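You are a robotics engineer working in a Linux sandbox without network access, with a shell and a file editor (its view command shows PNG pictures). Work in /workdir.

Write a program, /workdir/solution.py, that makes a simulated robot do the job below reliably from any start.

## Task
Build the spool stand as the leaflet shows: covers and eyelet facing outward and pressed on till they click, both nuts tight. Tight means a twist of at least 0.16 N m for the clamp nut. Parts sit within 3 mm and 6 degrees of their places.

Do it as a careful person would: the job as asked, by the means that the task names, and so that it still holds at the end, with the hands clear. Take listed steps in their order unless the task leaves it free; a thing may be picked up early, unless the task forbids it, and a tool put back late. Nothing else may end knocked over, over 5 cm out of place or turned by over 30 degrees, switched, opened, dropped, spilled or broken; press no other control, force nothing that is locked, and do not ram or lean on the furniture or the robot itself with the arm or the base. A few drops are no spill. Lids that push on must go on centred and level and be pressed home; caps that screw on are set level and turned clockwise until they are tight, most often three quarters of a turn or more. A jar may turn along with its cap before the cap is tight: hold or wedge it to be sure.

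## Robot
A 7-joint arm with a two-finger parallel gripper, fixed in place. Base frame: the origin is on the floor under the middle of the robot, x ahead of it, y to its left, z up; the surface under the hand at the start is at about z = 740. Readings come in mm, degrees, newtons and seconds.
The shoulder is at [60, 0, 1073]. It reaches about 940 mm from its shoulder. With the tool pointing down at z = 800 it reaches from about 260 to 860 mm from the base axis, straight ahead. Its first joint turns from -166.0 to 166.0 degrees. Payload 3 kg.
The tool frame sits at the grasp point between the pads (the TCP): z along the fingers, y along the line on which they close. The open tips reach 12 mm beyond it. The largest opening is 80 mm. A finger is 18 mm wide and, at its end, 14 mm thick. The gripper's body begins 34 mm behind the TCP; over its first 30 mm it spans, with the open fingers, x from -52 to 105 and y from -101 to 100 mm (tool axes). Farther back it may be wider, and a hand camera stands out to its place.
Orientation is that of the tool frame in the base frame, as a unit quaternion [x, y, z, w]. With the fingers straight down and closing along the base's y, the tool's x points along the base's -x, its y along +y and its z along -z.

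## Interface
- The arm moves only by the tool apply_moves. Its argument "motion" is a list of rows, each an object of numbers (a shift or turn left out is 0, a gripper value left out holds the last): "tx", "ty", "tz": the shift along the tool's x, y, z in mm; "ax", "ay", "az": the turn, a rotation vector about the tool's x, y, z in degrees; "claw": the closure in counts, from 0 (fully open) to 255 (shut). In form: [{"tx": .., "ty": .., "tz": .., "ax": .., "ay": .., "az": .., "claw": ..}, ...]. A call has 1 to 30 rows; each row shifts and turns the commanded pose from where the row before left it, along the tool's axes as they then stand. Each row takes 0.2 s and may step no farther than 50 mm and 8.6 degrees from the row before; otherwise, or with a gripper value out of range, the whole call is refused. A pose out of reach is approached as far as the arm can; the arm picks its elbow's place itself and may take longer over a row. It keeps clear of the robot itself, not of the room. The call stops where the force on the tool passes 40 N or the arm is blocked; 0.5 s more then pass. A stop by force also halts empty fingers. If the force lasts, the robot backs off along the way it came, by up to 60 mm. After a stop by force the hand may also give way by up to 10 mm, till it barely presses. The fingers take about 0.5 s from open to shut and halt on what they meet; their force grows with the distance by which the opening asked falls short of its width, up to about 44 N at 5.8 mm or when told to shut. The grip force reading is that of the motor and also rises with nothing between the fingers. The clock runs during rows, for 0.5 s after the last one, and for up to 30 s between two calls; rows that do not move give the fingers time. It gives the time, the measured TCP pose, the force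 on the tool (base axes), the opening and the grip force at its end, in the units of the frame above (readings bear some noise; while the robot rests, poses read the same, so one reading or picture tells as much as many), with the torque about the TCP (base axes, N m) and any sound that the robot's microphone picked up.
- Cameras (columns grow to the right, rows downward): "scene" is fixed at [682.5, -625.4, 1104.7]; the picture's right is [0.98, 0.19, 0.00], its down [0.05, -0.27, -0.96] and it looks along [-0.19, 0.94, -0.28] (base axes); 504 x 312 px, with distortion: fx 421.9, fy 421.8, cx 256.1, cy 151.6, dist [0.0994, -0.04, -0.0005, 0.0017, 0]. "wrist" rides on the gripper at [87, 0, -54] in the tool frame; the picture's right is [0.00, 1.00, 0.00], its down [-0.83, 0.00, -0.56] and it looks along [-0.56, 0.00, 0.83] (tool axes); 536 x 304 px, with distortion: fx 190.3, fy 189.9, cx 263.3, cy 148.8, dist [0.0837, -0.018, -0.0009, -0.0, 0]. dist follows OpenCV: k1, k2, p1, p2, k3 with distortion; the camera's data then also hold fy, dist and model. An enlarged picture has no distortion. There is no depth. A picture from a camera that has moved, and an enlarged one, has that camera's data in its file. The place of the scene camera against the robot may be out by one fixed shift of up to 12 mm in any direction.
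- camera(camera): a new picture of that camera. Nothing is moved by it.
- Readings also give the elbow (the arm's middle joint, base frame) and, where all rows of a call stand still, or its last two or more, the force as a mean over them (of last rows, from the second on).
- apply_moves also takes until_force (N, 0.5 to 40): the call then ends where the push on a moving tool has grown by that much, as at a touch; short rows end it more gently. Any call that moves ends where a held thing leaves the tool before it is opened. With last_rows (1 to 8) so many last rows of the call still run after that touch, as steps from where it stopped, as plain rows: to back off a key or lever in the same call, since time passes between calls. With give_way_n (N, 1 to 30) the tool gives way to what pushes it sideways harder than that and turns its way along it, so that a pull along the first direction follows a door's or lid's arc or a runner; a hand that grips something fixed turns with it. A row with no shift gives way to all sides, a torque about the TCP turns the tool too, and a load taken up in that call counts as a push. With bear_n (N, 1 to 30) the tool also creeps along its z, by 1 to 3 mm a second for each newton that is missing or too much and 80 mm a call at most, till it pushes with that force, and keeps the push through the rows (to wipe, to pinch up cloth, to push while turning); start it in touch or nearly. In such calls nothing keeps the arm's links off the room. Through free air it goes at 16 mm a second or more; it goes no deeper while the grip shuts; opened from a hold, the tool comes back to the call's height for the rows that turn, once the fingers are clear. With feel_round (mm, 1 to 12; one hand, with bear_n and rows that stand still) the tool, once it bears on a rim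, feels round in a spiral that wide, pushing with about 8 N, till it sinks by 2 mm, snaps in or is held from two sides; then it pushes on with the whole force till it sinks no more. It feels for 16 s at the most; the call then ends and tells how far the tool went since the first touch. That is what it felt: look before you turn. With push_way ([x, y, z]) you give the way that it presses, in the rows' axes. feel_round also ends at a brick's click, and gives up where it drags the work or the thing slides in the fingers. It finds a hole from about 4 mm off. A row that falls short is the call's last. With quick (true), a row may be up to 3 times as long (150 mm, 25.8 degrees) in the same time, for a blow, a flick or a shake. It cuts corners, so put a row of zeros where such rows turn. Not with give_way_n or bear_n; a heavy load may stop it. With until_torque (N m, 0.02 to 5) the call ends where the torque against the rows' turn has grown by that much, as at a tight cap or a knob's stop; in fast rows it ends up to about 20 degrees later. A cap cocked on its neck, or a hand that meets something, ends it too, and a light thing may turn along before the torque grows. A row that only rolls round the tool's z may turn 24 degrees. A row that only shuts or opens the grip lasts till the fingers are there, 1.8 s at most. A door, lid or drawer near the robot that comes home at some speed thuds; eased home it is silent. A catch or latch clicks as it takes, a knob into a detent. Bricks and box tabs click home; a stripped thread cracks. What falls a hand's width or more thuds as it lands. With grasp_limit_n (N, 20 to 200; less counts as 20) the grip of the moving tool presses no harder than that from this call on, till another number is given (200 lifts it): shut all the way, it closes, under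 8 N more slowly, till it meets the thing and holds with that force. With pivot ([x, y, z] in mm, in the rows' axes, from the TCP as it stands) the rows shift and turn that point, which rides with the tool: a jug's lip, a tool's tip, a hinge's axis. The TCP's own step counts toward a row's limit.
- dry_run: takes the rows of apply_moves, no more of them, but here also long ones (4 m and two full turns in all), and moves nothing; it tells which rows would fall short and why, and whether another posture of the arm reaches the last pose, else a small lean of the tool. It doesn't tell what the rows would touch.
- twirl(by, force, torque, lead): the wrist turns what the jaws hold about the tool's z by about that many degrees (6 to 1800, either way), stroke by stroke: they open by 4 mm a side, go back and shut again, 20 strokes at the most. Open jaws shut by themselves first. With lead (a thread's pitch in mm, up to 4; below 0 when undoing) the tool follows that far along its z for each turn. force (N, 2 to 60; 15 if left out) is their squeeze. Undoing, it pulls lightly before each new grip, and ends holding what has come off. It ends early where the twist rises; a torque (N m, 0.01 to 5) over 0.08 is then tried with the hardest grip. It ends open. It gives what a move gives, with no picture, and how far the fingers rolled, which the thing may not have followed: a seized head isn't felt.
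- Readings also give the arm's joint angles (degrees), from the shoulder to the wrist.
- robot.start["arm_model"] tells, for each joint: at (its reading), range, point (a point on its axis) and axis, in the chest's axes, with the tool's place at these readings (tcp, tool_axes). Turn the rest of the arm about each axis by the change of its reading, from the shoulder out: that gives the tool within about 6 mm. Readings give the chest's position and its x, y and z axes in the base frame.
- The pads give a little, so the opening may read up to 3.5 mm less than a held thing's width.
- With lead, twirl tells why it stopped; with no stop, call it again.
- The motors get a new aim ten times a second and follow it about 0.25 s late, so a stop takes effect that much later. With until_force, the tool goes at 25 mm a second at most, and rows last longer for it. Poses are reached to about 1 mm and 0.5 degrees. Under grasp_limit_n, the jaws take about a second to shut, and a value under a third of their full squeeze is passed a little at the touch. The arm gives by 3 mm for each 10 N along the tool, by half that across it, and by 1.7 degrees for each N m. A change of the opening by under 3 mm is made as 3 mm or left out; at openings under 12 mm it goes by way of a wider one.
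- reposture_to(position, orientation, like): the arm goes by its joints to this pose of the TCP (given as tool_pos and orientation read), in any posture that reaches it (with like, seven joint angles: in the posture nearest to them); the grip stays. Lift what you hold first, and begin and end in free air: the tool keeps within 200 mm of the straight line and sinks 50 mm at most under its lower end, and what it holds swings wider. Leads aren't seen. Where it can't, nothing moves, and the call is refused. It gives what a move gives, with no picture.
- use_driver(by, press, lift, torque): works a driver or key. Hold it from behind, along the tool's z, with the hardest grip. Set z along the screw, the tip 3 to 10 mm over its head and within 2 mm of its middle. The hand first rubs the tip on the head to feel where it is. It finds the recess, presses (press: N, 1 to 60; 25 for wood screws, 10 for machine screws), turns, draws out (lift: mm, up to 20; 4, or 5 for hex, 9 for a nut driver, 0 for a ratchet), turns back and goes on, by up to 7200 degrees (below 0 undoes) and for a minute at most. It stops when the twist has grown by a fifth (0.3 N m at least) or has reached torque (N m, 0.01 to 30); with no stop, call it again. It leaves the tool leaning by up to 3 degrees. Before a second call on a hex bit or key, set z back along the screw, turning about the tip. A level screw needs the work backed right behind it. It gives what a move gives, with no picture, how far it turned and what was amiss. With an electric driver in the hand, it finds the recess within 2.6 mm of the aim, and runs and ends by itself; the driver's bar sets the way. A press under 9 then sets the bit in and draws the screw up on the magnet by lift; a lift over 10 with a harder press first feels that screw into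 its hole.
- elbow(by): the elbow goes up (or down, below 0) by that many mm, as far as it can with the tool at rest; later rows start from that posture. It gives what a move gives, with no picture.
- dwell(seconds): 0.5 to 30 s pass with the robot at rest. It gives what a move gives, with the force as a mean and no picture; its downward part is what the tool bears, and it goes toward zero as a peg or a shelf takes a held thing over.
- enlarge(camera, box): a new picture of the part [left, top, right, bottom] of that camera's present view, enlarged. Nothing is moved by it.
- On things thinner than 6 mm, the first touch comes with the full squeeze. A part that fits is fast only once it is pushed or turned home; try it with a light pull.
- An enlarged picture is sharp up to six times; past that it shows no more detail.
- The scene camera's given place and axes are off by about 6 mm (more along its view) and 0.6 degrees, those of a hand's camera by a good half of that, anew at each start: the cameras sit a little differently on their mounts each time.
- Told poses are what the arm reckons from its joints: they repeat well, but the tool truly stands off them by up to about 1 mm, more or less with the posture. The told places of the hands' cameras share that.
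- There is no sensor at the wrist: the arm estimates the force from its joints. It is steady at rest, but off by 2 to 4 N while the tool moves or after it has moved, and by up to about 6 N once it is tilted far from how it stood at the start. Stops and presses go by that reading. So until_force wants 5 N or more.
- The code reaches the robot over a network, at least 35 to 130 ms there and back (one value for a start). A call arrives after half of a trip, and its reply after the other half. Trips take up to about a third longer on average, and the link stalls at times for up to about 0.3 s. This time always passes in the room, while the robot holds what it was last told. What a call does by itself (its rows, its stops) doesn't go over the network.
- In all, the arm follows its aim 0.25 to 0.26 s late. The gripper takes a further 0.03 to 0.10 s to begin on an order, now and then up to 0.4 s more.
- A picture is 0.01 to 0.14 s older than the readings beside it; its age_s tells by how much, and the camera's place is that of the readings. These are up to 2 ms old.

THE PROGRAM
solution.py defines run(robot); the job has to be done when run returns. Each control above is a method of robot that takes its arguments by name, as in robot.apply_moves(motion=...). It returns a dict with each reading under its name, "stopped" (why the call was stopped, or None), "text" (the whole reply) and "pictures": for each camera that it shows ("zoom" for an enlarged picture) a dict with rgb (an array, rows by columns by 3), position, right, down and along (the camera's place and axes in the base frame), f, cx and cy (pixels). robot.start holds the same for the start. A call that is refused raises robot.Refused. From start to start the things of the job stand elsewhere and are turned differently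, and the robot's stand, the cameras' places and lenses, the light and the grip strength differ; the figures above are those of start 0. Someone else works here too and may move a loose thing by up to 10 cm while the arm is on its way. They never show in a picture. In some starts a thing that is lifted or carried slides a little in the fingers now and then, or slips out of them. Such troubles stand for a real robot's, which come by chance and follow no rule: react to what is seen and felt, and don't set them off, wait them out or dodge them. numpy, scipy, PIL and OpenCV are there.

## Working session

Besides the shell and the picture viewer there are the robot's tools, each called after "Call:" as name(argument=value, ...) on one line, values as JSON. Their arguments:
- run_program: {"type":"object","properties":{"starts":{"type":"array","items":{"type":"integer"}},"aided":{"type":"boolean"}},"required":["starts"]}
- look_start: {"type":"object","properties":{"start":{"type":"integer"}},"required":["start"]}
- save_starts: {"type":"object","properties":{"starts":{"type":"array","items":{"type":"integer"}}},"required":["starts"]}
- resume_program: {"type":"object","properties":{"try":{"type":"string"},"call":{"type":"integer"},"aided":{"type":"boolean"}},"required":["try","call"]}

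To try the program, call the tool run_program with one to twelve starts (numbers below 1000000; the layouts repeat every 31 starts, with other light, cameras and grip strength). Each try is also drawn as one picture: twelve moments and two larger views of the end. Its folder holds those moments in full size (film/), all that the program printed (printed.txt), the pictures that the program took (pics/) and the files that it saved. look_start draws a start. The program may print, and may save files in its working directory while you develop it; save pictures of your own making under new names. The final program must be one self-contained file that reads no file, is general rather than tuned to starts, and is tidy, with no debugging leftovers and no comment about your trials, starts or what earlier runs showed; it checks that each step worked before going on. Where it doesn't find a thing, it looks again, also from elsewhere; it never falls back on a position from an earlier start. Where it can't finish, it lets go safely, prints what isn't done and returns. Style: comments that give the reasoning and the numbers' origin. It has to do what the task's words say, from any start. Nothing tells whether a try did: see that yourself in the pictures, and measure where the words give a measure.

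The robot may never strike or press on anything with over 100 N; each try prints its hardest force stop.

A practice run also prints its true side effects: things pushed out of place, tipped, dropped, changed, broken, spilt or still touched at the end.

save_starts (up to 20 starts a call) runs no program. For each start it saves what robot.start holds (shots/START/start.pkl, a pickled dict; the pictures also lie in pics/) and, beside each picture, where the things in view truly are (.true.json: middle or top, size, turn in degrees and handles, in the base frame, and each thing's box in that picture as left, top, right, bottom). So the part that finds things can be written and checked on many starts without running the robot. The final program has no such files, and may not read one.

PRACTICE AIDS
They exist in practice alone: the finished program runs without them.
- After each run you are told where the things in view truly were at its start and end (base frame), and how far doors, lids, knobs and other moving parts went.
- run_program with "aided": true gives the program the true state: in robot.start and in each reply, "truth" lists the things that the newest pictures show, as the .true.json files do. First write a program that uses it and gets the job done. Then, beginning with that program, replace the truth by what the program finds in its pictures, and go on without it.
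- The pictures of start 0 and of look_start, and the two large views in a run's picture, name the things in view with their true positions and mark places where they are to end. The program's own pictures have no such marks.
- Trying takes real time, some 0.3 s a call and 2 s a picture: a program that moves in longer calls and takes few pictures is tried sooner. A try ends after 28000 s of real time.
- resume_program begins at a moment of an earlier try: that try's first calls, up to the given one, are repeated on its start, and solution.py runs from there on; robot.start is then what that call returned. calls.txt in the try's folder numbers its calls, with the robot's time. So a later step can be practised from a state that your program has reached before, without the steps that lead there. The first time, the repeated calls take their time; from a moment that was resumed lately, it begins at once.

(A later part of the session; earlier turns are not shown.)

```bash
cd /workdir/dev; cat j_job.py
```

```text
from i_hand import *  # build:drop


# ---------------------------------------------------------------- the leaflet's steps

PLAY = 2.5    # degrees by which a rail or the guide can tip either way in its socket


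class Seat:
    """A place in the stand.

    host: the seat of the part that carries it, or None on the base. local: the part's pose there.
    way, depth: the direction in the part's frame along which it goes in, and how far.
    short: how far before the seat it halts under a light push. finish: what then makes it fast.
    """

    def __init__(self, kind, host, local, way, depth, short=0.0, finish=None):
        self.kind = next(k for k in KINDS if k.name == kind)
        self.host, self.local, self.way, self.depth = host, local, way, depth
        self.short, self.finish = short, finish
        self.part, self.done, self.misses = None, False, 0


class Builder(Hand):
    def __init__(self, robot):
        super().__init__(robot)
        sides = (1, -1)
        rails = [Seat("rail", None, pose(axes(y=Z, z=s * X), (s * 21.4, 0, PLATE)), -Y, 12)
                 for s in sides]
        # The pads are wider than a bearing and meet the rail just before it does.
        bearings = [Seat("bearing", rail, pose(p=(s * PIN_X, PIN_Y, 5.15)), -Z, 12.85, 1.5)
                    for rail in rails for s in sides]
        # A cover is squeezed near its middle, where the rail is thick enough to back it.
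        press_cover = functools.partial(self.squeeze, point=(15, 27, 9.3), thick=18.5)
        covers = [Seat("cover", rail, pose(p=(0, 12.4, 13.25)), -Z, 4.75, 1.5, press_cover)
                  for rail in rails]
        bar = Seat("bar", None, pose(p=SHOULDER * Z), -Z, STUD_TOP - SHOULDER)
        # The thread takes when a nut is 6 mm above the bar.
        nuts = [Seat("nut", None, pose(p=(s * POST_X, 0, SHOULDER + 8)), -Z, 12, 6, self.tighten)
                for s in sides]
        guide = Seat("guide", None, pose(axes(y=Z, z=-Y), (0, SOCKET_Y + 5, PLATE)), -Y, 12)
        press_eyelet = functools.partial(self.squeeze, point=(0, 48, 9.2), thick=19)
        eyelet = Seat("eyelet", guide, pose(p=(0, 45, 2.9)), -Z, 7.1, 1.5, press_eyelet)
        self.seats = rails + bearings + covers + [bar] + nuts + [guide, eyelet]
        self.leeway = 40    # mm that the base may be slid, well within the 5 cm that the task allows
        # A picture on which a fit breaks down is a setback like any other.
        self.troubles = Setback, robot.Refused, cv2.error, ValueError, IndexError

    def build(self):
        """Fills the seats in the leaflet's order, going back to any that a part has left."""
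        setbacks = collections.Counter()
        while seat := next((s for s in self.seats if not s.done), None):
            step = seat if self.surveyed else "survey"
            try:
                if step is seat:
                    MARK(self, seat)  # build:dev
                    self.fill(seat)
                else:
                    self.survey()
            except self.troubles:
                LOG('SETBACK', repr(__import__('sys').exc_info()[1]) if isinstance(__import__('sys').exc_info()[1], Setback) else 'BUG ' + __import__('traceback').format_exc()[-900:])  # build:dev
                setbacks[step] += 1
                if setbacks[step] == (10 if step is seat else 3):
                    raise
                with contextlib.suppress(*self.troubles):
                    self.recover()

    def withdraw(self):
        """Sets down whatever is still held, and lifts the hand clear."""
        def set_down():
            if self.held:
                self.put_away()

        def last_resort():
            if self.held:
                self.arm.nudge((TABLE - self.arm.place[2]) * Z, step=5, until_force=6)
                self.let_go()

        def lift():
            self.arm.nudge(max(0, TABLE + 160 - self.arm.place[2]) * Z, step=20)

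        self.bumped = False
        for step in (self.recover, set_down, self.get_out, last_resort, lift):
            with contextlib.suppress(*self.troubles):
                step()

    def fill(self, seat):
        if not self.held and not any(s.part for s in self.seats):
            self.draw_base_near()
        if seat.part is None:
            if seat.kind.name == "cover" and not self.held:
                self.check_bearings(seat)
            self.insert(seat)
        if seat.finish:
            seat.finish(seat)
        self.confirm([seat])
        seat.done = True

    def check_bearings(self, seat):
        """Once a cover has clicked on there is no getting at them. A fallen one may hide them."""
        if seat.kind in self.last_seen:
            self.search(seat.kind)
        if any(map(self.on_stand, self.loose(seat.kind))):
            self.fetch(seat.kind, self.home(seat)[None])
        self.confirm([s for s in self.seats if s.host is seat.host and s.done])

    def draw_base_near(self):
        """Slides the base by its near post, if the arm could hardly reach over the far one."""
        arm = self.arm
        posts = np.array([self.base @ pose(DOWN, (s * POST_X, 0, 26)) for s in (1, -1)])
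        spare = arm.reach.posture(posts)[0]
        if spare.min() > 25 or self.leeway < 5:
            return
        way = level(arm.reach.shoulder - posts[spare.argmin(), :3, 3])
        tools = np.array([posts[spare.argmax()] @ pose(turn(Z, a)) for a in (0, 180)])
        hold = inverse(self.base) @ tools[self.planner().hand_cost(tools).argmin()]
        self.travel(shifted(self.base @ hold, 55 * Z), 24)
        self.locate_base(self.base[:3, 3])
        self.approach(self.base @ hold, -Z, (24, 0))
        arm.jaws(0)
        before = arm.place
        # It slides at about 8 N.
        arm.nudge(way * min(self.leeway, 38 - spare.min()), step=4, until_force=25)
        self.leeway -= np.linalg.norm(arm.place - before)
        self.place_base(shifted(self.base, (arm.place - before) * (1, 1, 0)))
        arm.jaws(24)
        self.way_out = [arm.place + 50 * Z]
        self.get_out()
        self.find_base_again()

    # ---- where things belong

    def home(self, seat, lean=0.0):
        """The part's pose in its seat, with the rail or guide that carries it leaning inward."""
        return (self.leaning(seat.host, lean) if seat.host else self.base) @ seat.local

    def leaning(self, seat, lean):
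        """A rail or guide tipped inward in its socket, about the middle of its foot."""
        T = seat.part.pose
        return turned(T, turn(-T[:3, 0], lean - np.degrees(np.arcsin(T[2, 2]))), apply(T, 5 * Y))

    def locate_host(self, seat):
        """Looks at the base, and at the rail or guide, which have play in their sockets."""
        view = self.locate_base(self.home(seat)[:3, 3])
        if seat.host:
            part = seat.host.part
            T, quality = best_fit(part.shape, [self.leaning(seat.host, a) for a in (-PLAY, 0, PLAY)],
                                  [view], (0.4, 0.15, 0.7, 1.5, 0.5, 0.3), (1.5, 1, 0.7, 0.5),
                                  self.screens(part), part.pose[:3, :3])
            LOG('  host', round(quality, 2), (apply(inverse(part.pose) @ T, seat.local[:3, 3]) - seat.local[:3, 3]).round(2), rotation_vector((inverse(self.home(seat.host)) @ T)[:3, :3]).round(1))  # build:dev
            SHOW('host', view, [(part.shape, T), (BASE, self.base)], self.screens(part))  # build:dev
            KEEP('host', view, kind=part.kind.name, T=T, base=self.base, tool=self.arm.pose, opening=self.arm.opening)  # build:dev
            if quality < 0.3:
                seat.host.done = False
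                raise Setback(f"the {part.kind.name} isn't in its place")
            part.pose, part.seat = T, inverse(self.base) @ T
        return view

    def confirm(self, seats):
        """Looks whether these parts, all on one side, are in their seats; in doubt, from elsewhere."""
        if self.held:
            self.put_away()
        middle = np.mean([apply(self.home(s), s.kind.shape.middle) for s in seats], axis=0)
        # An end of the bar or a nut shows from any side, the others best from outside.
        faced = seats[0].kind.built_up is Y
        out = self.home(seats[0])[:3, 2] if faced else -middle
        asides = np.arange(-80, 81, 20) if faced else np.arange(-180, 180, 20)
        tools = np.array([pose(upright(heading(-out) + a), (*middle[:2], TABLE + 100)) for a in asides])
        cost = (self.planner().hand_cost(tools) + faced * (asides / 50) ** 2
                + [swing(T, self.arm.pose) / 200 for T in tools])
        for _ in range(2):
            self.travel(tools[cost.argmin()], 80)
            cost += 20 * (abs(wrap(asides - asides[cost.argmin()])) < 40)
            self.locate_host(seats[0])
            # A bearing that is still on its pin gets pushed home by the cover.
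            astray = {seat: off for seat in seats
                      if (off := self.sight(seat)) > (7 if seat.kind.name == "bearing" else 2.5)}
            if not (seats := list(astray)):
                return
        for seat, off in astray.items():
            seat.done = False
            if np.isinf(off) or not seat.finish:
                self.vacate(seat)
        raise Setback(f"the {seats[0].kind.name} isn't in its seat")

    def sight(self, seat):
        """How far a part is seen to be from its seat; infinite if it isn't seen at all."""
        part, shape = seat.part, seat.kind.shape
        home = seat.host.part.pose @ seat.local if seat.host else self.home(seat)
        way = home[:3, :3] @ seat.way
        view = self.close_up(apply(home, shape.hull), 10)
        fits = [fit(shape, shifted(home, -out * way), [view], (0.5, 0.5, 0.5, 1.5, 1, 1),
                    (1.5, 1, 0.7, 0.5), self.screens(part), home[:3, :3])
                for out in np.arange(0, seat.depth, 2)]
        offs = [np.linalg.norm(apply(T, shape.middle) - apply(home, shape.middle)) for T, _ in fits]
        # The arm has felt it go in, so a place farther out has to fit clearly better.
        best = np.argmax([quality - 0.12 * (off > 2.5) for (_, quality), off in zip(fits, offs)])
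        T, quality = fits[best]
        LOG('  confirm', seat.kind.name, round(quality, 2), (apply(inverse(home) @ T, shape.middle) - shape.middle).round(1), rotation_vector((inverse(home) @ T)[:3, :3]).round(1))  # build:dev
        SHOW('confirm', view, [(shape, T)], self.screens(part))  # build:dev
        KEEP('confirm', view, kind=part.kind.name, T=T, home=home, tool=self.arm.pose, opening=self.arm.opening)  # build:dev
        # A rail is dark, and so are its shadows, which leaves few of its edges to be found.
        if quality < (0.3 if shape is RAIL else 0.4):
            return np.inf
        part.pose, part.seat = T, inverse(self.base) @ T
        return offs[best]

    def vacate(self, seat):
        for other in self.seats:
            if other.part and other.host is seat:
                self.vacate(other)
        self.forget(seat.part)
        seat.part, seat.done = None, False

    # ---- building in

    def insert(self, seat):
        """Fetches a part, slides it in as far as it goes under a light push, and lets go."""
        arm, kind = self.arm, seat.kind
        spins = [pose(turn(Z, a)) for a in range(0, 360, 15 if kind.name == "nut" else 360)]
        goals = self.home(seat) @ np.array(spins)
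        part = self.fetch(kind, goals)
        spin = spins[self.planner(part).hand_cost(goals @ self.grasp.tool, 2).argmin()]
        way = self.home(seat)[:3, :3] @ seat.way
        self.travel(shifted(self.home(seat) @ spin @ self.grasp.tool, 42 * Z - (seat.depth + 4) * way))
        self.inspect()
        if not self.grasp.final:
            raise Setback(f"the {kind.name} has slid in the fingers")
        self.locate_host(seat)
        # A rail tips a little before its socket holds it, so its parts come at that lean.
        home = self.home(seat, 0 if kind.name == "eyelet" else PLAY)
        tool, way = home @ spin @ self.grasp.tool, home[:3, :3] @ seat.way
        self.approach(shifted(tool, -(seat.depth + 4) * way), -Z, (12, 3, 0))
        arm.settle(shifted(tool, -(seat.depth + 3) * way), 0.4)
        self.way_out.insert(0, arm.place)
        LOG('  before', ((arm.place - tool[:3, 3]) @ tool[:3, :3]).round(2), rotation_vector(arm.pose[:3, :3] @ tool[:3, :3].T).round(2), arm.joints)  # build:dev
        enter = self.plug_in if kind.name == "eyelet" else self.slide_on if seat.host else self.lower_in
        if not enter(seat, tool, way):
            seat.misses += 1
            # A second miss suggests that the part doesn't lie in the fingers as it seems to.
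            self.grasp.known = seat.misses % 2 == 1
            raise Setback(f"the {kind.name} didn't go in")
        self.let_go()
        seat.part = part
        part.pose = shifted(self.home(seat), -seat.short * way)
        part.seat = inverse(self.base) @ part.pose

    def lower_in(self, seat, tool, way):
        """Lowers the held part into a socket or over a stud; whether it got there."""
        left = self.creep(shifted(tool, 3 * way), way, 4, slack=3 + seat.short + 2) - 3
        LOG('  left', round(left, 2), round(self.push, 1))  # build:dev
        self.ease(way)
        return left < seat.short + 2.5

    def slide_on(self, seat, tool, way):
        """Slides the held part onto a rail; whether it got there.

        The rail leans away under the lightest push. It is let back upright before the fingers
        open, or it would spring back and throw the part off.
        """
        arm, height = self.arm, self.held.middle[2] - TABLE - PLATE - 5
        across = np.cross(way, Z)
        for aside in (0 * Z, -Z, Z, across, -across):
            aim = shifted(tool, 0.9 * aside)
            if aside.any():
                self.line_up(seat, aim, way)
            left = self.creep(shifted(aim, 1.5 * way), way, 3.5) - 1.5
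            # What the tool has gone beyond the part's halt, the rail has leaned.
            felt = PLAY + np.degrees((seat.short - left) / height)
            seen, gap = self.gap(seat)
            LOG('  left', round(left, 2), round(self.push, 1), 'felt', round(felt, 1), 'seen', round(seen, 1), 'gap', round(gap, 1))  # build:dev
            # A bearing that is more than half on stays there, and the cover takes it home.
            if gap < (4.5 if seat.kind.name == "bearing" else seat.short + 1.7):
                back = height * np.radians(np.clip(max(felt, seen) - 1, 0, 9))
                arm.settle(shifted(arm.pose, -back * way), 0.4)
                self.carry()
                LOG('  eased', np.round(self.gap(seat), 1), self.arm.force)  # build:dev
                return True
        return False

    def plug_in(self, seat, tool, way):
        """Slides the held eyelet into the guide as far as its catch; whether it got there.

        It fits so closely that the guide keeps whatever lean the eyelet has, and would throw it
        out on springing back. So it goes in level, and is let go with the guide drawn upright.
        """
        arm, height = self.arm, self.held.middle[2] - TABLE - PLATE - 5
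        across = np.cross(way, Z)
        # Too high it merely lifts the guide a little, too low it jams, so the aim errs upward.
        for aside in (0 * Z, Z, -Z, across, -across):
            aim = shifted(tool, 0.6 * Z + 0.8 * aside)
            self.line_up(seat, aim, way)
            left = self.creep(shifted(aim, (height * np.radians(PLAY) - 0.3) * way), way, 3)
            LOG('  left', round(left, 2), round(self.push, 1), aside.round(1))  # build:dev
            if left < seat.short:
                arm.settle(shifted(aim, -(seat.short + 0.2) * way - Z), 0.3)
                self.carry()
                # Squashed pads would flick it as they part, so the grip is slackened first.
                arm.send([{"claw": 255}] + [{"tz": 0}] * 4, grasp_limit_n=20)
                arm.send([{"claw": arm.counts(arm.opening + 3.2)}] + [{"tz": 0}] * 3)
                return True
        return False

    def line_up(self, seat, aim, way):
        """Draws the held part straight back out, and sets it before aim."""
        start = shifted(aim, -(seat.depth + 2) * way)
        self.arm.nudge((start[:3, 3] - self.arm.place) @ way * way, step=2)
        self.arm.settle(start, 0.4)

    def gap(self, seat):
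        """How far the rail leans inward, and how far the held part is from home on it."""
        host = seat.host.part
        view = self.close_up(np.vstack([apply(p.pose, p.shape.hull) for p in (host, self.held)]))
        starts = [self.leaning(seat.host, a) for a in range(-2, 15, 2)]
        T = best_fit(host.shape, starts, [view], (0.3, 0.15, 0.4, 1.2, 0.7, 0.3), (1, 0.7, 0.5),
                     self.screens(host), host.pose[:3, :3])[0]
        SHOW('gap', view, [(host.shape, T), (self.held.shape, self.held.pose)], self.screens(host))  # build:dev
        middle = apply(inverse(T @ seat.local), self.held.middle) - seat.kind.shape.middle
        return np.degrees(np.arcsin(T[2, 2])), middle[2]

    def squeeze(self, seat, point, thick):
        """Presses a push fit home between the jaws: the stand is too light to push against.

        point: the TCP in the frame of the rail or guide. thick: the two together, once home.
        """
        def tools():
            T = seat.host.part.pose
            # Where the leaflet is near, the hand has to lean away from it a little.
            return np.array([pose(turn(T[:3, 0], -lean) @ axes(y=s * level(T[:3, 2]), z=-Z), apply(T, point))
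                             for lean in (0, 5, 10) for s in (1, -1)])

        arm = self.arm
        cost = self.planner().hand_cost(tools(), 1) + np.repeat((0, 5, 10), 2)
        if np.isinf(cost).all():
            raise Setback(f"no room to press the {seat.kind.name} on")
        self.travel(shifted(tools()[cost.argmin()], 50 * Z), thick + 16)
        self.locate_host(seat)
        self.approach(tools()[cost.argmin()], -Z, (10, 0))
        clicks = arm.clicks
        for opening in (thick + 7, thick + 3.5, thick, 0):
            squeezed = arm.jaws(opening)
            LOG('  squeeze', opening, arm.opening, arm.reply['grasp_force'], arm.force, arm.clicks)  # build:dev
        for opening in (thick + 4, thick + 12):
            arm.jaws(opening)
        self.get_out()
        if squeezed < thick - 3:
            self.vacate(seat)
            raise Setback(f"the {seat.kind.name} has fallen off")
        # With no click, it must have clicked already: the catch holds it 1.4 mm farther out.
        if arm.clicks == clicks and squeezed > thick + 0.6:
            raise Setback(f"the {seat.kind.name} didn't click")

    def tighten(self, seat):
        """Screws a nut down till the twist has thrice risen to 0.2 N m, a quarter over what is asked.

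        The reading is rough, so a last stroke follows in which the pads slip on the knurl under
        the hardest grip. That takes 0.2 to 0.3 N m, too little to harm the thread.
        """
        arm = self.arm
        # The tips stay 5 mm over the bar, and so clear the cover's slope as they come round.
        place = self.home(seat)[:3, 3] + (TIP + 5) * Z
        tools = np.array([pose(upright(-yaw), place) for yaw in range(0, 360, 5)])
        tools = tools[np.argsort(arm.reach.posture(tools)[3])]
        free = ndimage.label(self.planner(seat.part).hand_cost(tools) < 14)[0]
        arc = tools[free == np.bincount(free, minlength=2)[1:].argmax() + 1][1:-1]
        # A twirl may swing either way from where it begins, so that is the middle of the free arc.
        stroke = min(5 * (len(arc) // 2), 150)
        if stroke < 30:
            raise Setback("no room to turn the nut")
        self.travel(shifted(arc[len(arc) // 2], 25 * Z), 30)
        self.locate_base(place)
        start = pose(arc[len(arc) // 2][:3, :3], self.home(seat)[:3, 3] + (TIP + 5) * Z)
        self.approach(start, -Z, (8, 0))
        stops = 0
        # The nut needs five and a half turns; after nine, only slipping pads can be the reason.
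        for _ in range(9 * 360 // stroke):
            arm.settle(start, 0.5)
            if not 19 < arm.jaws(0) < 26:
                arm.jaws(32)
                self.vacate(seat)
                raise Setback("the nut isn't on its stud")
            # Its own sideways pull has centred the fingers on the nut.
            start[:2, 3] += 0.5 * (arm.place - start[:3, 3])[:2]
            if stops == 3:
                break
            arm.read(self.robot.twirl(by=stroke, force=15, torque=0.2, lead=1))
            stops += "twist" in str(arm.reply["stopped"])
            LOG('  twirl', stroke, arm.reply.get('fingers rolled'), arm.reply.get('strokes'), stops, arm.opening, arm.force, arm.place, arm.joints)  # build:dev
            arm.jaws(31)
            self.move(arm.sweep(arm.pose, start))
        arm.jaws(0)
        arm.send([{"az": 6.0}] * (min(stroke, 60) // 6) + [{"tz": 0}] * 2)
        LOG('  slip', arm.torque, arm.reply['grasp_force'])  # build:dev
        arm.jaws(31)
        self.get_out()
```

```bash
cd /workdir/dev; cat h_cell.py
```

```text
from e_find import *  # build:drop
from g_plan import *  # build:drop


# ---------------------------------------------------------------- the table, as far as it is known

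class Part:
    """A part and its last known pose. seat: its pose on the base, once it is built in."""

    def __init__(self, kind, T, views=()):
        self.kind, self.shape, self.pose, self.views = kind, kind.shape, T, list(views)
        self.seat, self.shunned = None, []
        self.perch = T    # while it is held: where it was taken from, or is about to be set down

    @property
    def middle(self):
        return apply(self.pose, self.shape.middle)


class Cell:
    """Knows where things are, looks at them with the hand's camera, and gets about among them."""

    def __init__(self, robot):
        self.robot, self.arm = robot, Arm(robot)
        picture = robot.start["pictures"]["wrist"]
        self.lens = picture["f"], np.array([picture["cx"], picture["cy"]]), picture["dist"]
        self.frame = np.array(picture["rgb"].shape[1::-1], float)
        self.camera = inverse(self.arm.pose) @ View(picture).told
        self.mount, self.grey = np.eye(4), None
        self.boards, self.base, self.leaflet, self.parts = [], None, None, []
        self.fixed, self.rests = Heights(), Heights()
        self.held = self.grasp = None
        self.surveyed = self.bumped = False
        self.last_seen = {}    # by kind, where a part was before it went missing
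        self.phantoms = []    # places where a part seemed to be, but wasn't found from close by

    # ---- pictures

    def picture(self, middle, half_width):
        half = self.frame / self.frame[0] * np.clip(half_width, self.frame[0] / 12, self.frame[0] / 2)
        middle = np.clip(middle, half, self.frame - half)
        corners = np.clip(np.r_[middle - half, middle + half], 0, np.tile(self.frame, 2))
        reply = self.robot.enlarge(camera="wrist", box=corners.tolist())
        view = View(reply["pictures"]["zoom"], self.mount)
        view.add_screen(fingers(round(self.arm.opening)), self.arm.pose, 1.2 if self.parts else 4)
        return view

    def close_up(self, points, border=6):
        """An enlarged picture that takes in the points and some mm round them."""
        f, centre, (k1, k2, *_) = self.lens
        local = apply(inverse(self.arm.pose @ self.camera @ self.mount), points)
        depth = np.maximum(local[:, 2:], 20)
        rays = np.clip(local[:, :2] / depth, -1.4, 1.4)
        square = (rays ** 2).sum(1, keepdims=True)
        pixels = np.clip(centre + f * rays * (1 + k1 * square + k2 * square ** 2), 0, self.frame)
        half = np.ptp(pixels, axis=0) / 2 + border * f / depth.mean()
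        return self.picture((pixels.min(0) + pixels.max(0)) / 2,
                            (half * self.frame[0] / self.frame).max())

    def overview(self, tiles=True):
        """The whole picture, and the part of it above the fingers at twice the size."""
        views = [self.picture(self.frame / 2, self.frame[0] / 2)]
        spots = box((0.34, 0.66), (0.25, 0.53), (0,))[:, :2] if tiles else []
        return views + [self.picture(self.frame * spot, self.frame[0] / 4) for spot in spots]

    def look_down_on(self, point, height):
        """Puts the camera over the point, the fingers out of the way on its far side, if it can.

        Nothing is known of what stands round the table, so the hand stays over the work.
        """
        outside = self.from_work(point)
        point = point - outside * max(0, 1 - 230 / max(np.linalg.norm(outside), 1))
        azimuth, heights = heading(point - self.arm.reach.shoulder), self.heights().widened(8)
        for back, side in itertools.product(range(0, 300, 40), (0, 40, -40)):
            R = upright(azimuth + side) @ turn(Y, 14)
            T = pose(R, np.r_[point[:2], TABLE + height] - (back - 20) * turn(Z, azimuth) @ X)
            if self.arm.reach.strain(T)[0] < 0.7 and self.room([T], heights) > 15 and self.way_to(T):
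                self.travel(T, None if self.held else 80)
                return True
        return False

    # ---- room

    def heights(self, without=None):
        heights = Heights(self.fixed.z)
        if self.base is not None:
            heights.add(BASE, self.base)
        for part in self.parts:
            if part not in (without, self.held):
                heights.add(part.shape, part.pose)
        return heights

    def from_work(self, point):
        """The level step to a point from the nearest middle of a board or of the base."""
        return min(((point - T[:3, 3]) * (1, 1, 0) for T in self.boards + [self.base]), key=np.linalg.norm)

    def on_stand(self, part):
        """Whether a loose part lies over the middle of the base, where it is in the way."""
        return (abs(apply(inverse(self.base) @ part.pose, part.shape.hull)[:, :2]) < (70, 75)).all(1).any()

    def screens(self, subject=None):
        """The things that may hide a part or the base."""
        things = [(p.shape, p.pose, 0.7) for p in self.parts if p is not subject]
        if subject is None:
            return [t for t in things if np.linalg.norm(t[1][:3, 3] - self.base[:3, 3]) < 250]
        things = [t for t in things if np.linalg.norm(t[1][:3, 3] - subject.middle) < 160]
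        return things + [(BASE, self.base, 0.3)]

    def is_hidden(self, part):
        """Whether other things hide most of a part from the hand's camera."""
        eye, points = (self.arm.pose @ self.camera)[:3, 3], apply(part.pose, part.shape.points)
        return np.any([shape.hides(apply(inverse(T), eye), apply(inverse(T), points), grow)
                       for shape, T, grow in self.screens(part)], axis=0).mean() > 0.6

    def room(self, tools, heights):
        points = [HAND_POINTS, fingers(round(self.arm.opening)).points]
        if self.held:
            points.append(apply(inverse(self.grasp.tool), self.held.shape.points))
        return heights.gaps(np.array(tools), np.vstack(points)).min()

    def way_to(self, goal):
        """The lowest way that is free, so that a part that slips can't fall far; None if none is.

        The table ends just before the boards, so a held part is kept over them if it can be.
        """
        arm, heights, free = self.arm, self.heights().widened(5), []
        ways = itertools.product((0, 15, 30, 50, 80, 120, 170, 240), (0, 30, 60, 130, 220))
        for rise, bow in sorted(ways, key=lambda w: w[0] + 0.3 * w[1]):
            low = min(arm.place[2], goal[2, 3]) + rise
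            start, end = (shifted(T, max(0, low - T[2, 3]) * Z) for T in (arm.pose, goal))
            path = [start] + arm.sweep(start, end, bow)
            spare = arm.reach.posture(np.array(path))[0]
            if (self.room(path, heights) > 10 and spare.max() < max(410, spare[0] + 1)
                    and spare.min() > min(5, spare[0] - 1)):
                # A stop takes effect 0.25 s late, so the way down ends at a pace that can't hit hard.
                drop = end[2, 3] - goal[2, 3]
                free.append(path + [shifted(goal, up * Z) for up in (24, 16, 8, 0) if up < drop + 1])
                if not self.held or self.overhang(path) < max(0, self.overhang([start, end])) + 3:
                    return free[-1]
        LOG('  overhang', [round(self.overhang(p)) for p in free]) if free else 0  # build:dev
        return min(free, key=self.overhang, default=None)

    def overhang(self, tools):
        """How far the TCP gets outside the outline round both boards."""
        corners = np.vstack([apply(T, BOARD.hull) for T in self.boards])
        rim = ConvexHull(corners[:, :2]).equations
        return (np.array(tools)[:, :2, 3] @ rim[:, :2].T + rim[:, 2]).max()

    def travel(self, goal, opening=None):
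        arm = self.arm
        if opening is not None and abs(opening - arm.opening) > 1:
            arm.jaws(opening)
        if abs(arm.joints[2]) > 80:
            self.raise_elbow()
        self.go(goal)
        if np.linalg.norm(arm.place - goal[:3, 3]) > 6:
            self.raise_elbow()
            raise Setback("the arm fell short")

    def go(self, goal):
        if not (path := self.way_to(goal)):
            raise Setback("no free way")
        self.move(path, still=1)

    def raise_elbow(self):
        """Ways are planned with the elbow up and the third joint near 0, but the arm may let it stray.

        The tool swings about while the posture changes, so that is done well above the leaflet.
        """
        azimuth = heading(self.arm.place - self.arm.reach.shoulder)
        T = pose(upright(azimuth), turn(Z, azimuth) @ (540, 0, TABLE + 350))
        LOG('  raise elbow', self.arm.joints)  # build:dev
        self.go(T)
        if self.arm.place[2] > TABLE + 320:
            self.arm.read(self.robot.reposture_to(
                position=T[:3, 3].tolist(), orientation=Rotation.from_matrix(T[:3, :3]).as_quat().tolist(),
                like=[float(azimuth), 10, 0, 100, 0, 70, 0]))
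            self.carry()

    def move(self, poses, **options):
        done = self.arm.follow(poses, **options)
        self.carry()
        if not done:
            self.bumped = "force" in self.arm.reply["stopped"]
            raise Setback(self.arm.reply["stopped"])

    def carry(self):
        if self.held:
            self.held.pose = self.arm.pose @ inverse(self.grasp.tool)

    # ---- the first look round

    def survey(self):
        """Finds the boards, the base, the leaflet and the parts, and how the camera sits."""
        self.mount, self.parts = np.eye(4), []
        views = self.find_furniture()
        self.find_mount(views)
        self.fixed = Heights()
        for board in self.boards:
            self.fixed.add(BOARD, board)
        self.mark_leaflet(views)
        self.mark_clutter(views, "cloth")
        places = [T[:3, 3] + out * level(T[:3, 3]) for out in (0, 110, -110) for T in self.boards]
        close = []
        for i, place in enumerate(places + [self.base[:3, 3]]):
            fresh = self.glance(place, 230, views)
            views, close = fresh[:1] + views, close + fresh
            if i > 0 and len(self.parts) == sum(k.count for k in KINDS):
                break
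        for view, part in itertools.product(close, self.parts):
            if not part.kind.rest:
                view.add_screen(part.shape, part.pose, 3)
        for board in self.boards:
            self.mark_clutter(close, "wood", board)
        self.surveyed = True

    def find_furniture(self):
        """Swings round at the start's height till the boards and the base between them are seen."""
        scene = View(self.robot.start["pictures"]["scene"])
        wood = np.argwhere(colour_mask(scene, "wood", table_colour([scene])))[:, ::-1]
        wood = scene.on_plane(wood, TABLE)
        wood = wood[np.linalg.norm(wood[:, :2], axis=1) < 1000]
        ahead = heading(wood.mean(0) if len(wood) else self.arm.place)
        views = []
        for aside in (-25, 5, 35, 65, -55):
            azimuth = ahead + aside
            self.travel(pose(upright(azimuth) @ turn(Y, 14), turn(Z, azimuth) @ (570, 0, TABLE + 295)))
            views += self.overview(tiles=False)
            if len(views) >= 3:
                self.grey = table_colour(views)
                self.boards = find_boards(views, self.grey)
                if len(self.boards) == 2:
                    base, quality = find_base(views, np.mean(self.boards, axis=0)[:3, 3])
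                    LOG('base', ahead, base[:3, 3].round(), round(quality, 2))  # build:dev
                    if quality > 0.3:
                        self.base = base
                        self.mark_leaflet(views)
                        return views
        raise Setback("the boards and the base weren't found")

    def mark_leaflet(self, views):
        middle = np.mean(self.boards, axis=0)[:3, 3]
        out = level(np.cross(Z, self.boards[0][:3, 3] - self.boards[1][:3, 3]))
        out *= np.sign(out @ middle)
        self.leaflet = find_leaflet(views, middle + 190 * out, heading(out) - 90)
        LOG('leaflet', self.leaflet[:3, 3].round())  # build:dev
        # Its sheet has a thickness, and its foot a lip.
        for forward in (0, 4):
            self.fixed.add(LEAFLET, self.leaflet @ pose(p=-forward * Y))

    def find_mount(self, views):
        """Turns the wrist over the base: what seems to swing round shows how the camera sits."""
        toward = level(self.base[:3, 3] - self.arm.reach.shoulder)
        close = []
        for spin in (-100, -20, 60, 140, 175):
            T = pose(upright(heading(toward) + spin), self.base[:3, 3] + 125 * Z)
            T = shifted(T, -55 * toward)
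            if self.arm.reach.strain(T)[0] < 1 and self.room([T], self.heights().widened(10)) > 10:
                self.travel(T, 80)
                close.append(self.close_up(apply(self.base, BASE.hull), 10))
        if len(close) < 3:
            raise Setback("no room to look round the base")
        mount, base = rough_mount(close, self.base)
        for view in views:
            view.pose = view.told @ mount
        things = [[BASE, base]] + [[BOARD, fit(BOARD, T, views, LEVEL, (8, 5, 3))[0]] for T in self.boards]
        mount = calibrate(close + views, things, mount)
        LOG('mount', mount[:3, 3].round(2), rotation_vector(mount[:3, :3]).round(2), 'base', things[0][1][:3, 3].round(1), round(heading(things[0][1][:, 0]), 1), [round(match(BASE, things[0][1], [v]), 2) for v in close])  # build:dev
        if np.median([match(BASE, things[0][1], [view]) for view in close]) < 0.5:
            raise Setback("the pictures of the base don't agree")
        self.mount, (base, *self.boards) = mount, (T for _, T in things)
        self.base = base_way_round(base, close)

    def mark_clutter(self, views, colour, board=None):
        """Raises the map under cloth, or where a board shows no wood: there it has rests."""
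        points = box(np.arange(-200, 1300, 2), np.arange(-800, 1200, 2), (TABLE + BOARD_THICK,))
        if board is not None:
            points = apply(board, grid((122, 142), 1.4)) + BOARD_THICK * Z
        seen, coloured = np.zeros((2, len(points)))
        for view in views:
            pixels = view.project(points).round().astype(int)
            inside = view.inside(pixels)
            at = pixels[inside, 1], pixels[inside, 0]
            seen[inside] += view.open[at]
            coloured[inside] += colour_mask(view, colour, self.grey)[at]
        marks = Heights(np.zeros_like(self.fixed.z))
        marks.z[marks.cells(points[(seen > 0) & ((coloured > 0.5 * seen) == (board is None))])] = 1
        marks.z = cv2.morphologyEx(marks.z, cv2.MORPH_OPEN, np.ones((3, 3) if board is not None else (7, 7)))
        if board is None:
            self.fixed.z = np.maximum(self.fixed.z, marks.widened(5).z * (TABLE + 100))
        else:
            self.rests.z = np.maximum(self.rests.z, marks.z * (TABLE + BOARD_THICK + FIXTURE))

    def ground(self, points):
        """The height of the table, board or base plate under the points; near an edge, the lower."""
        z = np.full(len(points), TABLE)
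        plates = [(self.base, (82, 97), PLATE)] + [(T, (127, 147), BOARD_THICK) for T in self.boards]
        for T, half, top in plates:
            z[(abs(apply(inverse(T), points)[:, :2]) < half).all(1)] = TABLE + top
        return z

    def find_parts(self, kind, fresh, earlier=(), doubt=0.0):
        """Adds the parts of a kind that the fresh pictures show and that aren't known yet."""
        found = []
        for place, guesses in self.seeds(kind, fresh) if self.missing(kind) else ():
            T, merit, near = self.examine(kind, place, earlier, guesses)
            # The patch may be only a piece of the part, which then runs out of the picture.
            if merit > 0.28 and not near.inside(near.project(apply(T, kind.shape.hull))).all():
                again = self.examine(kind, apply(T, kind.shape.middle), earlier)
                T, merit, near = max((T, merit, near), again, key=lambda f: f[1])
            LOG(' seed', kind.name, len(guesses), place[:2].round(), round(merit, 2), None if T is None else (apply(T, kind.shape.middle).round(1), T[2, :3].round(2)))  # build:dev
            merit -= 0.15 * sum(np.linalg.norm((place - other)[:2]) < 20 for other in self.phantoms)
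            # Black and white are no sure signs, so more is asked of nuts and covers.
            if merit > {"nut": 0.7, "cover": 0.55}.get(kind.name, 0.47) - doubt:
                found.append((merit, Part(kind, T, [near])))
        for _, part in sorted(found, key=lambda f: -f[0]):
            if self.missing(kind) and all(np.linalg.norm(part.middle - p.middle) > 10 for p in self.parts):
                self.parts.append(part)

    def seeds(self, kind, fresh):
        """The places where an unknown part of a kind may be, each with any guesses at its pose."""
        alike = [(p.shape, p.pose) for p in self.parts if p.kind is kind and self.surveyed]
        patches = blobs([view.without(alike) for view in fresh], kind.name, self.grey, TABLE + 16,
                        *kind.patch_sides())
        if self.surveyed and kind.name == "bearing":
            # One that has fallen may stand on its edge, and then shows no blue from above.
            patches += [(place, view) for place, view in
                        blobs(fresh[1:], "steel", self.grey, TABLE + 16, (5, 28), (15, 36))
                        if self.rests.at(place) == TABLE]
        known = [(p.shape, p.pose, 4) for p in self.parts] + [(LEAFLET, self.leaflet, 8)]
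        if kind.name == "nut" and not self.surveyed:
            known.append((BASE, self.base, 6))
        seeds = []
        for place, view in patches:
            if not (any(np.linalg.norm(place - other) < 6 + 0.4 * kind.shape.radius for other, _ in seeds)
                    or any(shape.hides(apply(inverse(T), view.eye), apply(inverse(T), [place]), grow)[0]
                           for shape, T, grow in known)):
                seeds.append((place, []))
        if self.surveyed and kind.name == "cover":
            if guesses := guess_standing(kind, fresh[0].without(alike + [(LEAFLET, self.leaflet)]), self.grey):
                seeds.append((apply(guesses[0], COVER.middle), guesses))
        return [seed for seed in seeds if np.linalg.norm(self.from_work(seed[0])) < 340]

    def examine(self, kind, place, earlier, guesses=()):
        """Enlarges a place. Returns the likeliest pose of such a part there, its merit, and the picture."""
        near = self.close_up(circle(place, kind.shape.radius, 12), 10)
        others = [v for v in seeing(earlier, place, 0) if np.linalg.norm(v.eye - near.eye) > 80]
        screens = self.screens(Part(kind, pose(p=place)))
        # Rails and covers have one outline, so those that are built in would draw the guess to them.
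        built = [(p.shape, p.pose) for p in self.parts if p.seat is not None and p.shape in (RAIL, COVER)]
        guesses = [*guesses, *guess_resting(kind, place, near.without(built), self.ground)]
        return *recognise(kind, guesses, near, others[:3], self.grey, self.ground, screens), near

    # ---- looking again

    def locate(self, part, span=5):
        """Corrects a loose part's pose from where the hand is; False if it isn't within span."""
        view = self.close_up(apply(part.pose, part.shape.hull), span + 3)
        kind, screens = part.kind, self.screens(part)

        def judged(T):
            T, quality = bed(kind, right_way_round(kind, T, view, screens), view, self.ground, screens)
            share = colour_share(kind, T, view, self.grey) if kind.name in COLOURS else 1
            return T, quality * (0.45 + 0.55 * share) * plausible(kind.shape, T, view, screens, 0)

        T, quality = fit_resting(kind, part.pose, [view], screens, span, 0.3 if span <= 5 else 1.5)
        if part.views and span <= 5:
            both = fit_resting(kind, T, [view] + part.views, screens, 1.5, 0.3)[0]
            # The newest picture has the last word, since the arm's errors change with its posture.
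            both, agreed = fit(part.shape, both, [view], (1, 1, 0.1, 0.05, 0.05, 1), (0.7, 0.5), screens)
            if agreed > quality - 0.06:
                T = both
        T, quality = judged(T)
        if quality < 0.62:
            # It may have toppled.
            guesses = guess_resting(kind, apply(T, part.shape.middle), view, self.ground)
            other = recognise(kind, guesses, view, [], self.grey, self.ground, screens)[0]
            if other is not None:
                LOG('  toppled?', round(quality, 2), round(judged(other)[1], 2), other[2, :3].round(2))  # build:dev
                T, quality = max((T, quality), judged(other), key=lambda f: f[1] + 0.15 * (f[0] is T))
        KEEP('locate', view, kind=part.kind.name, T=part.pose, found=T, tool=self.arm.pose, opening=self.arm.opening, grey=self.grey)  # build:dev
        SHOW('locate', view, [(part.shape, T)], screens)  # build:dev
        LOG('  locate', part.kind.name, span, round(quality, 2), (apply(T, part.shape.middle) - part.middle).round(1), apply(T, part.shape.middle).round(1), T[2, :3].round(2))  # build:dev
        if quality < (0.42 if span <= 5 else 0.55):
            return False
        part.pose, part.views = kind.twins(T)[0], [view] + part.views[-1:] * (span <= 5)
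        return True

    def forget(self, part):
        """Strikes off a part that isn't where it was taken to be; the search for it starts there."""
        self.parts.remove(part)
        self.last_seen[part.kind] = part.middle
        if part is self.held:
            self.held = self.grasp = None

    def place_base(self, T):
        self.base = T
        for part in self.parts:
            if part.seat is not None:
                part.pose = T @ part.seat

    def locate_base(self, around):
        """Corrects the base's pose from where the hand is, and returns the picture."""
        view = self.close_up(circle(around, 70, 8), 0)
        flat = pose(turn(Z, heading(self.base[:, 0])), (*self.base[:2, 3], TABLE))
        start = scan(BASE, [flat], grid(6, 0.75), [view], 0.75)[0]
        T, quality = best_fit(BASE, [flat, start], [view], (2, 2, 0.3, 0.1, 0.1, 1.5),
                              (2, 1.5, 1, 0.7, 0.5), self.screens())
        LOG('  base', round(quality, 2), (T[:3, 3] - self.base[:3, 3]).round(2), rotation_vector(T[:3, :3] @ self.base[:3, :3].T).round(2), round(T[2, 3], 2))  # build:dev
        if quality < 0.35:
            SHOW('nobase', view, [(BASE, T)], self.screens())  # build:dev
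            self.find_base_again()
            raise Setback("the base wasn't where it had been")
        self.place_base(T)
        return view

    def find_base_again(self):
        self.move([shifted(self.arm.pose, 40 * Z)])
        self.look_down_on(self.base[:3, 3], 230)
        views = self.overview(tiles=False)
        T, quality = find_base(views, self.base[:3, 3])
        LOG('  base again', round(quality, 2), T[:3, 3].round(), heading(T[:, 0]))  # build:dev
        if quality > 0.25:
            self.place_base(T if T[:3, 0] @ self.base[:3, 0] > 0 else T @ pose(turn(Z, 180)))

    def glance(self, place, height=190, earlier=(), doubt=0.0):
        """Looks down on a place and brings the list of parts up to date. Returns the pictures."""
        if not self.look_down_on(place, height):
            return []
        fresh = self.overview()
        for part in list(self.parts):
            if part.seat is None and part is not self.held and self.is_gone(part, fresh):
                LOG('  gone', part.kind.name)  # build:dev
                self.forget(part)
        for kind in KINDS:
            self.find_parts(kind, fresh, earlier, doubt)
        return fresh

    def search(self, kind):
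        """Looks over the table, first where one was last seen, till all parts of a kind are known.

        A part that is still missing after a round is accepted on a poorer likeness.
        """
        point = self.last_seen.get(kind, self.base[:3, 3])
        middles = sorted((T[:3, 3] for T in self.boards + [self.base]),
                         key=lambda p: np.linalg.norm(p - point))
        around = [point + far * turn(Z, a) @ level(point)
                  for far, count in ((90, 3), (240, 6)) for a in range(0, 360, 360 // count)]
        ends = [p + out * level(p) for p in middles for out in (120, -120)]
        earlier = []
        for doubt, place in ([(0, p) for p in [point] + around[:3] + middles + around[3:]]
                             + [(0.13, p) for p in [point] + ends]):
            earlier += self.glance(place, 190, earlier, doubt)[:1]
            if place is around[2] and kind.shape.radius > 50:
                self.search_stand(kind)
            if not self.missing(kind):
                break
        else:
            self.phantoms = []
        self.last_seen.pop(kind, None)

    def search_stand(self, kind):
        """Looks from three sides for a long part that has fallen across the stand."""
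        middle, screens = self.base[:3, 3], self.screens()
        for aside in (0, 70, -70):
            if self.missing(kind) and self.look_down_on(middle + aside * self.base[:3, 0], 190):
                view = self.close_up(circle(middle, 110, 12), 0)
                T, merit = find_heaped(kind.shape, view, self.base, screens + [(BASE, self.base, 0.3)])
                LOG(' heaped', kind.name, round(merit, 2), None if T is None else (apply(T, kind.shape.middle).round(1), T[2, :3].round(2)))  # build:dev
                SHOW('heaped', view, [(kind.shape, T)] if T is not None else [])  # build:dev
                if merit > 0.62:
                    self.parts.append(Part(kind, T, [view]))

    def missing(self, kind):
        return kind.count - sum(p.kind is kind for p in self.parts)

    def is_gone(self, part, views):
        """Whether one of the pictures gives a clear sight of the part's place, and it is empty."""
        for view in seeing(views, part.middle, 0):
            edges = view.visible_edges(part.shape, part.pose, self.screens(part))[0]
            if (view.inside(view.project(apply(part.pose, part.shape.hull))).all()
                    and len(edges) > 0.3 * len(part.shape.points)
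                    and view.scale(part.middle) * part.shape.radius > 12):
                return (colour_share(part.kind, part.pose, view, self.grey) < 0.3
                        and match(part.shape, part.pose, [view], self.screens(part)) < 0.6)
        return False
```

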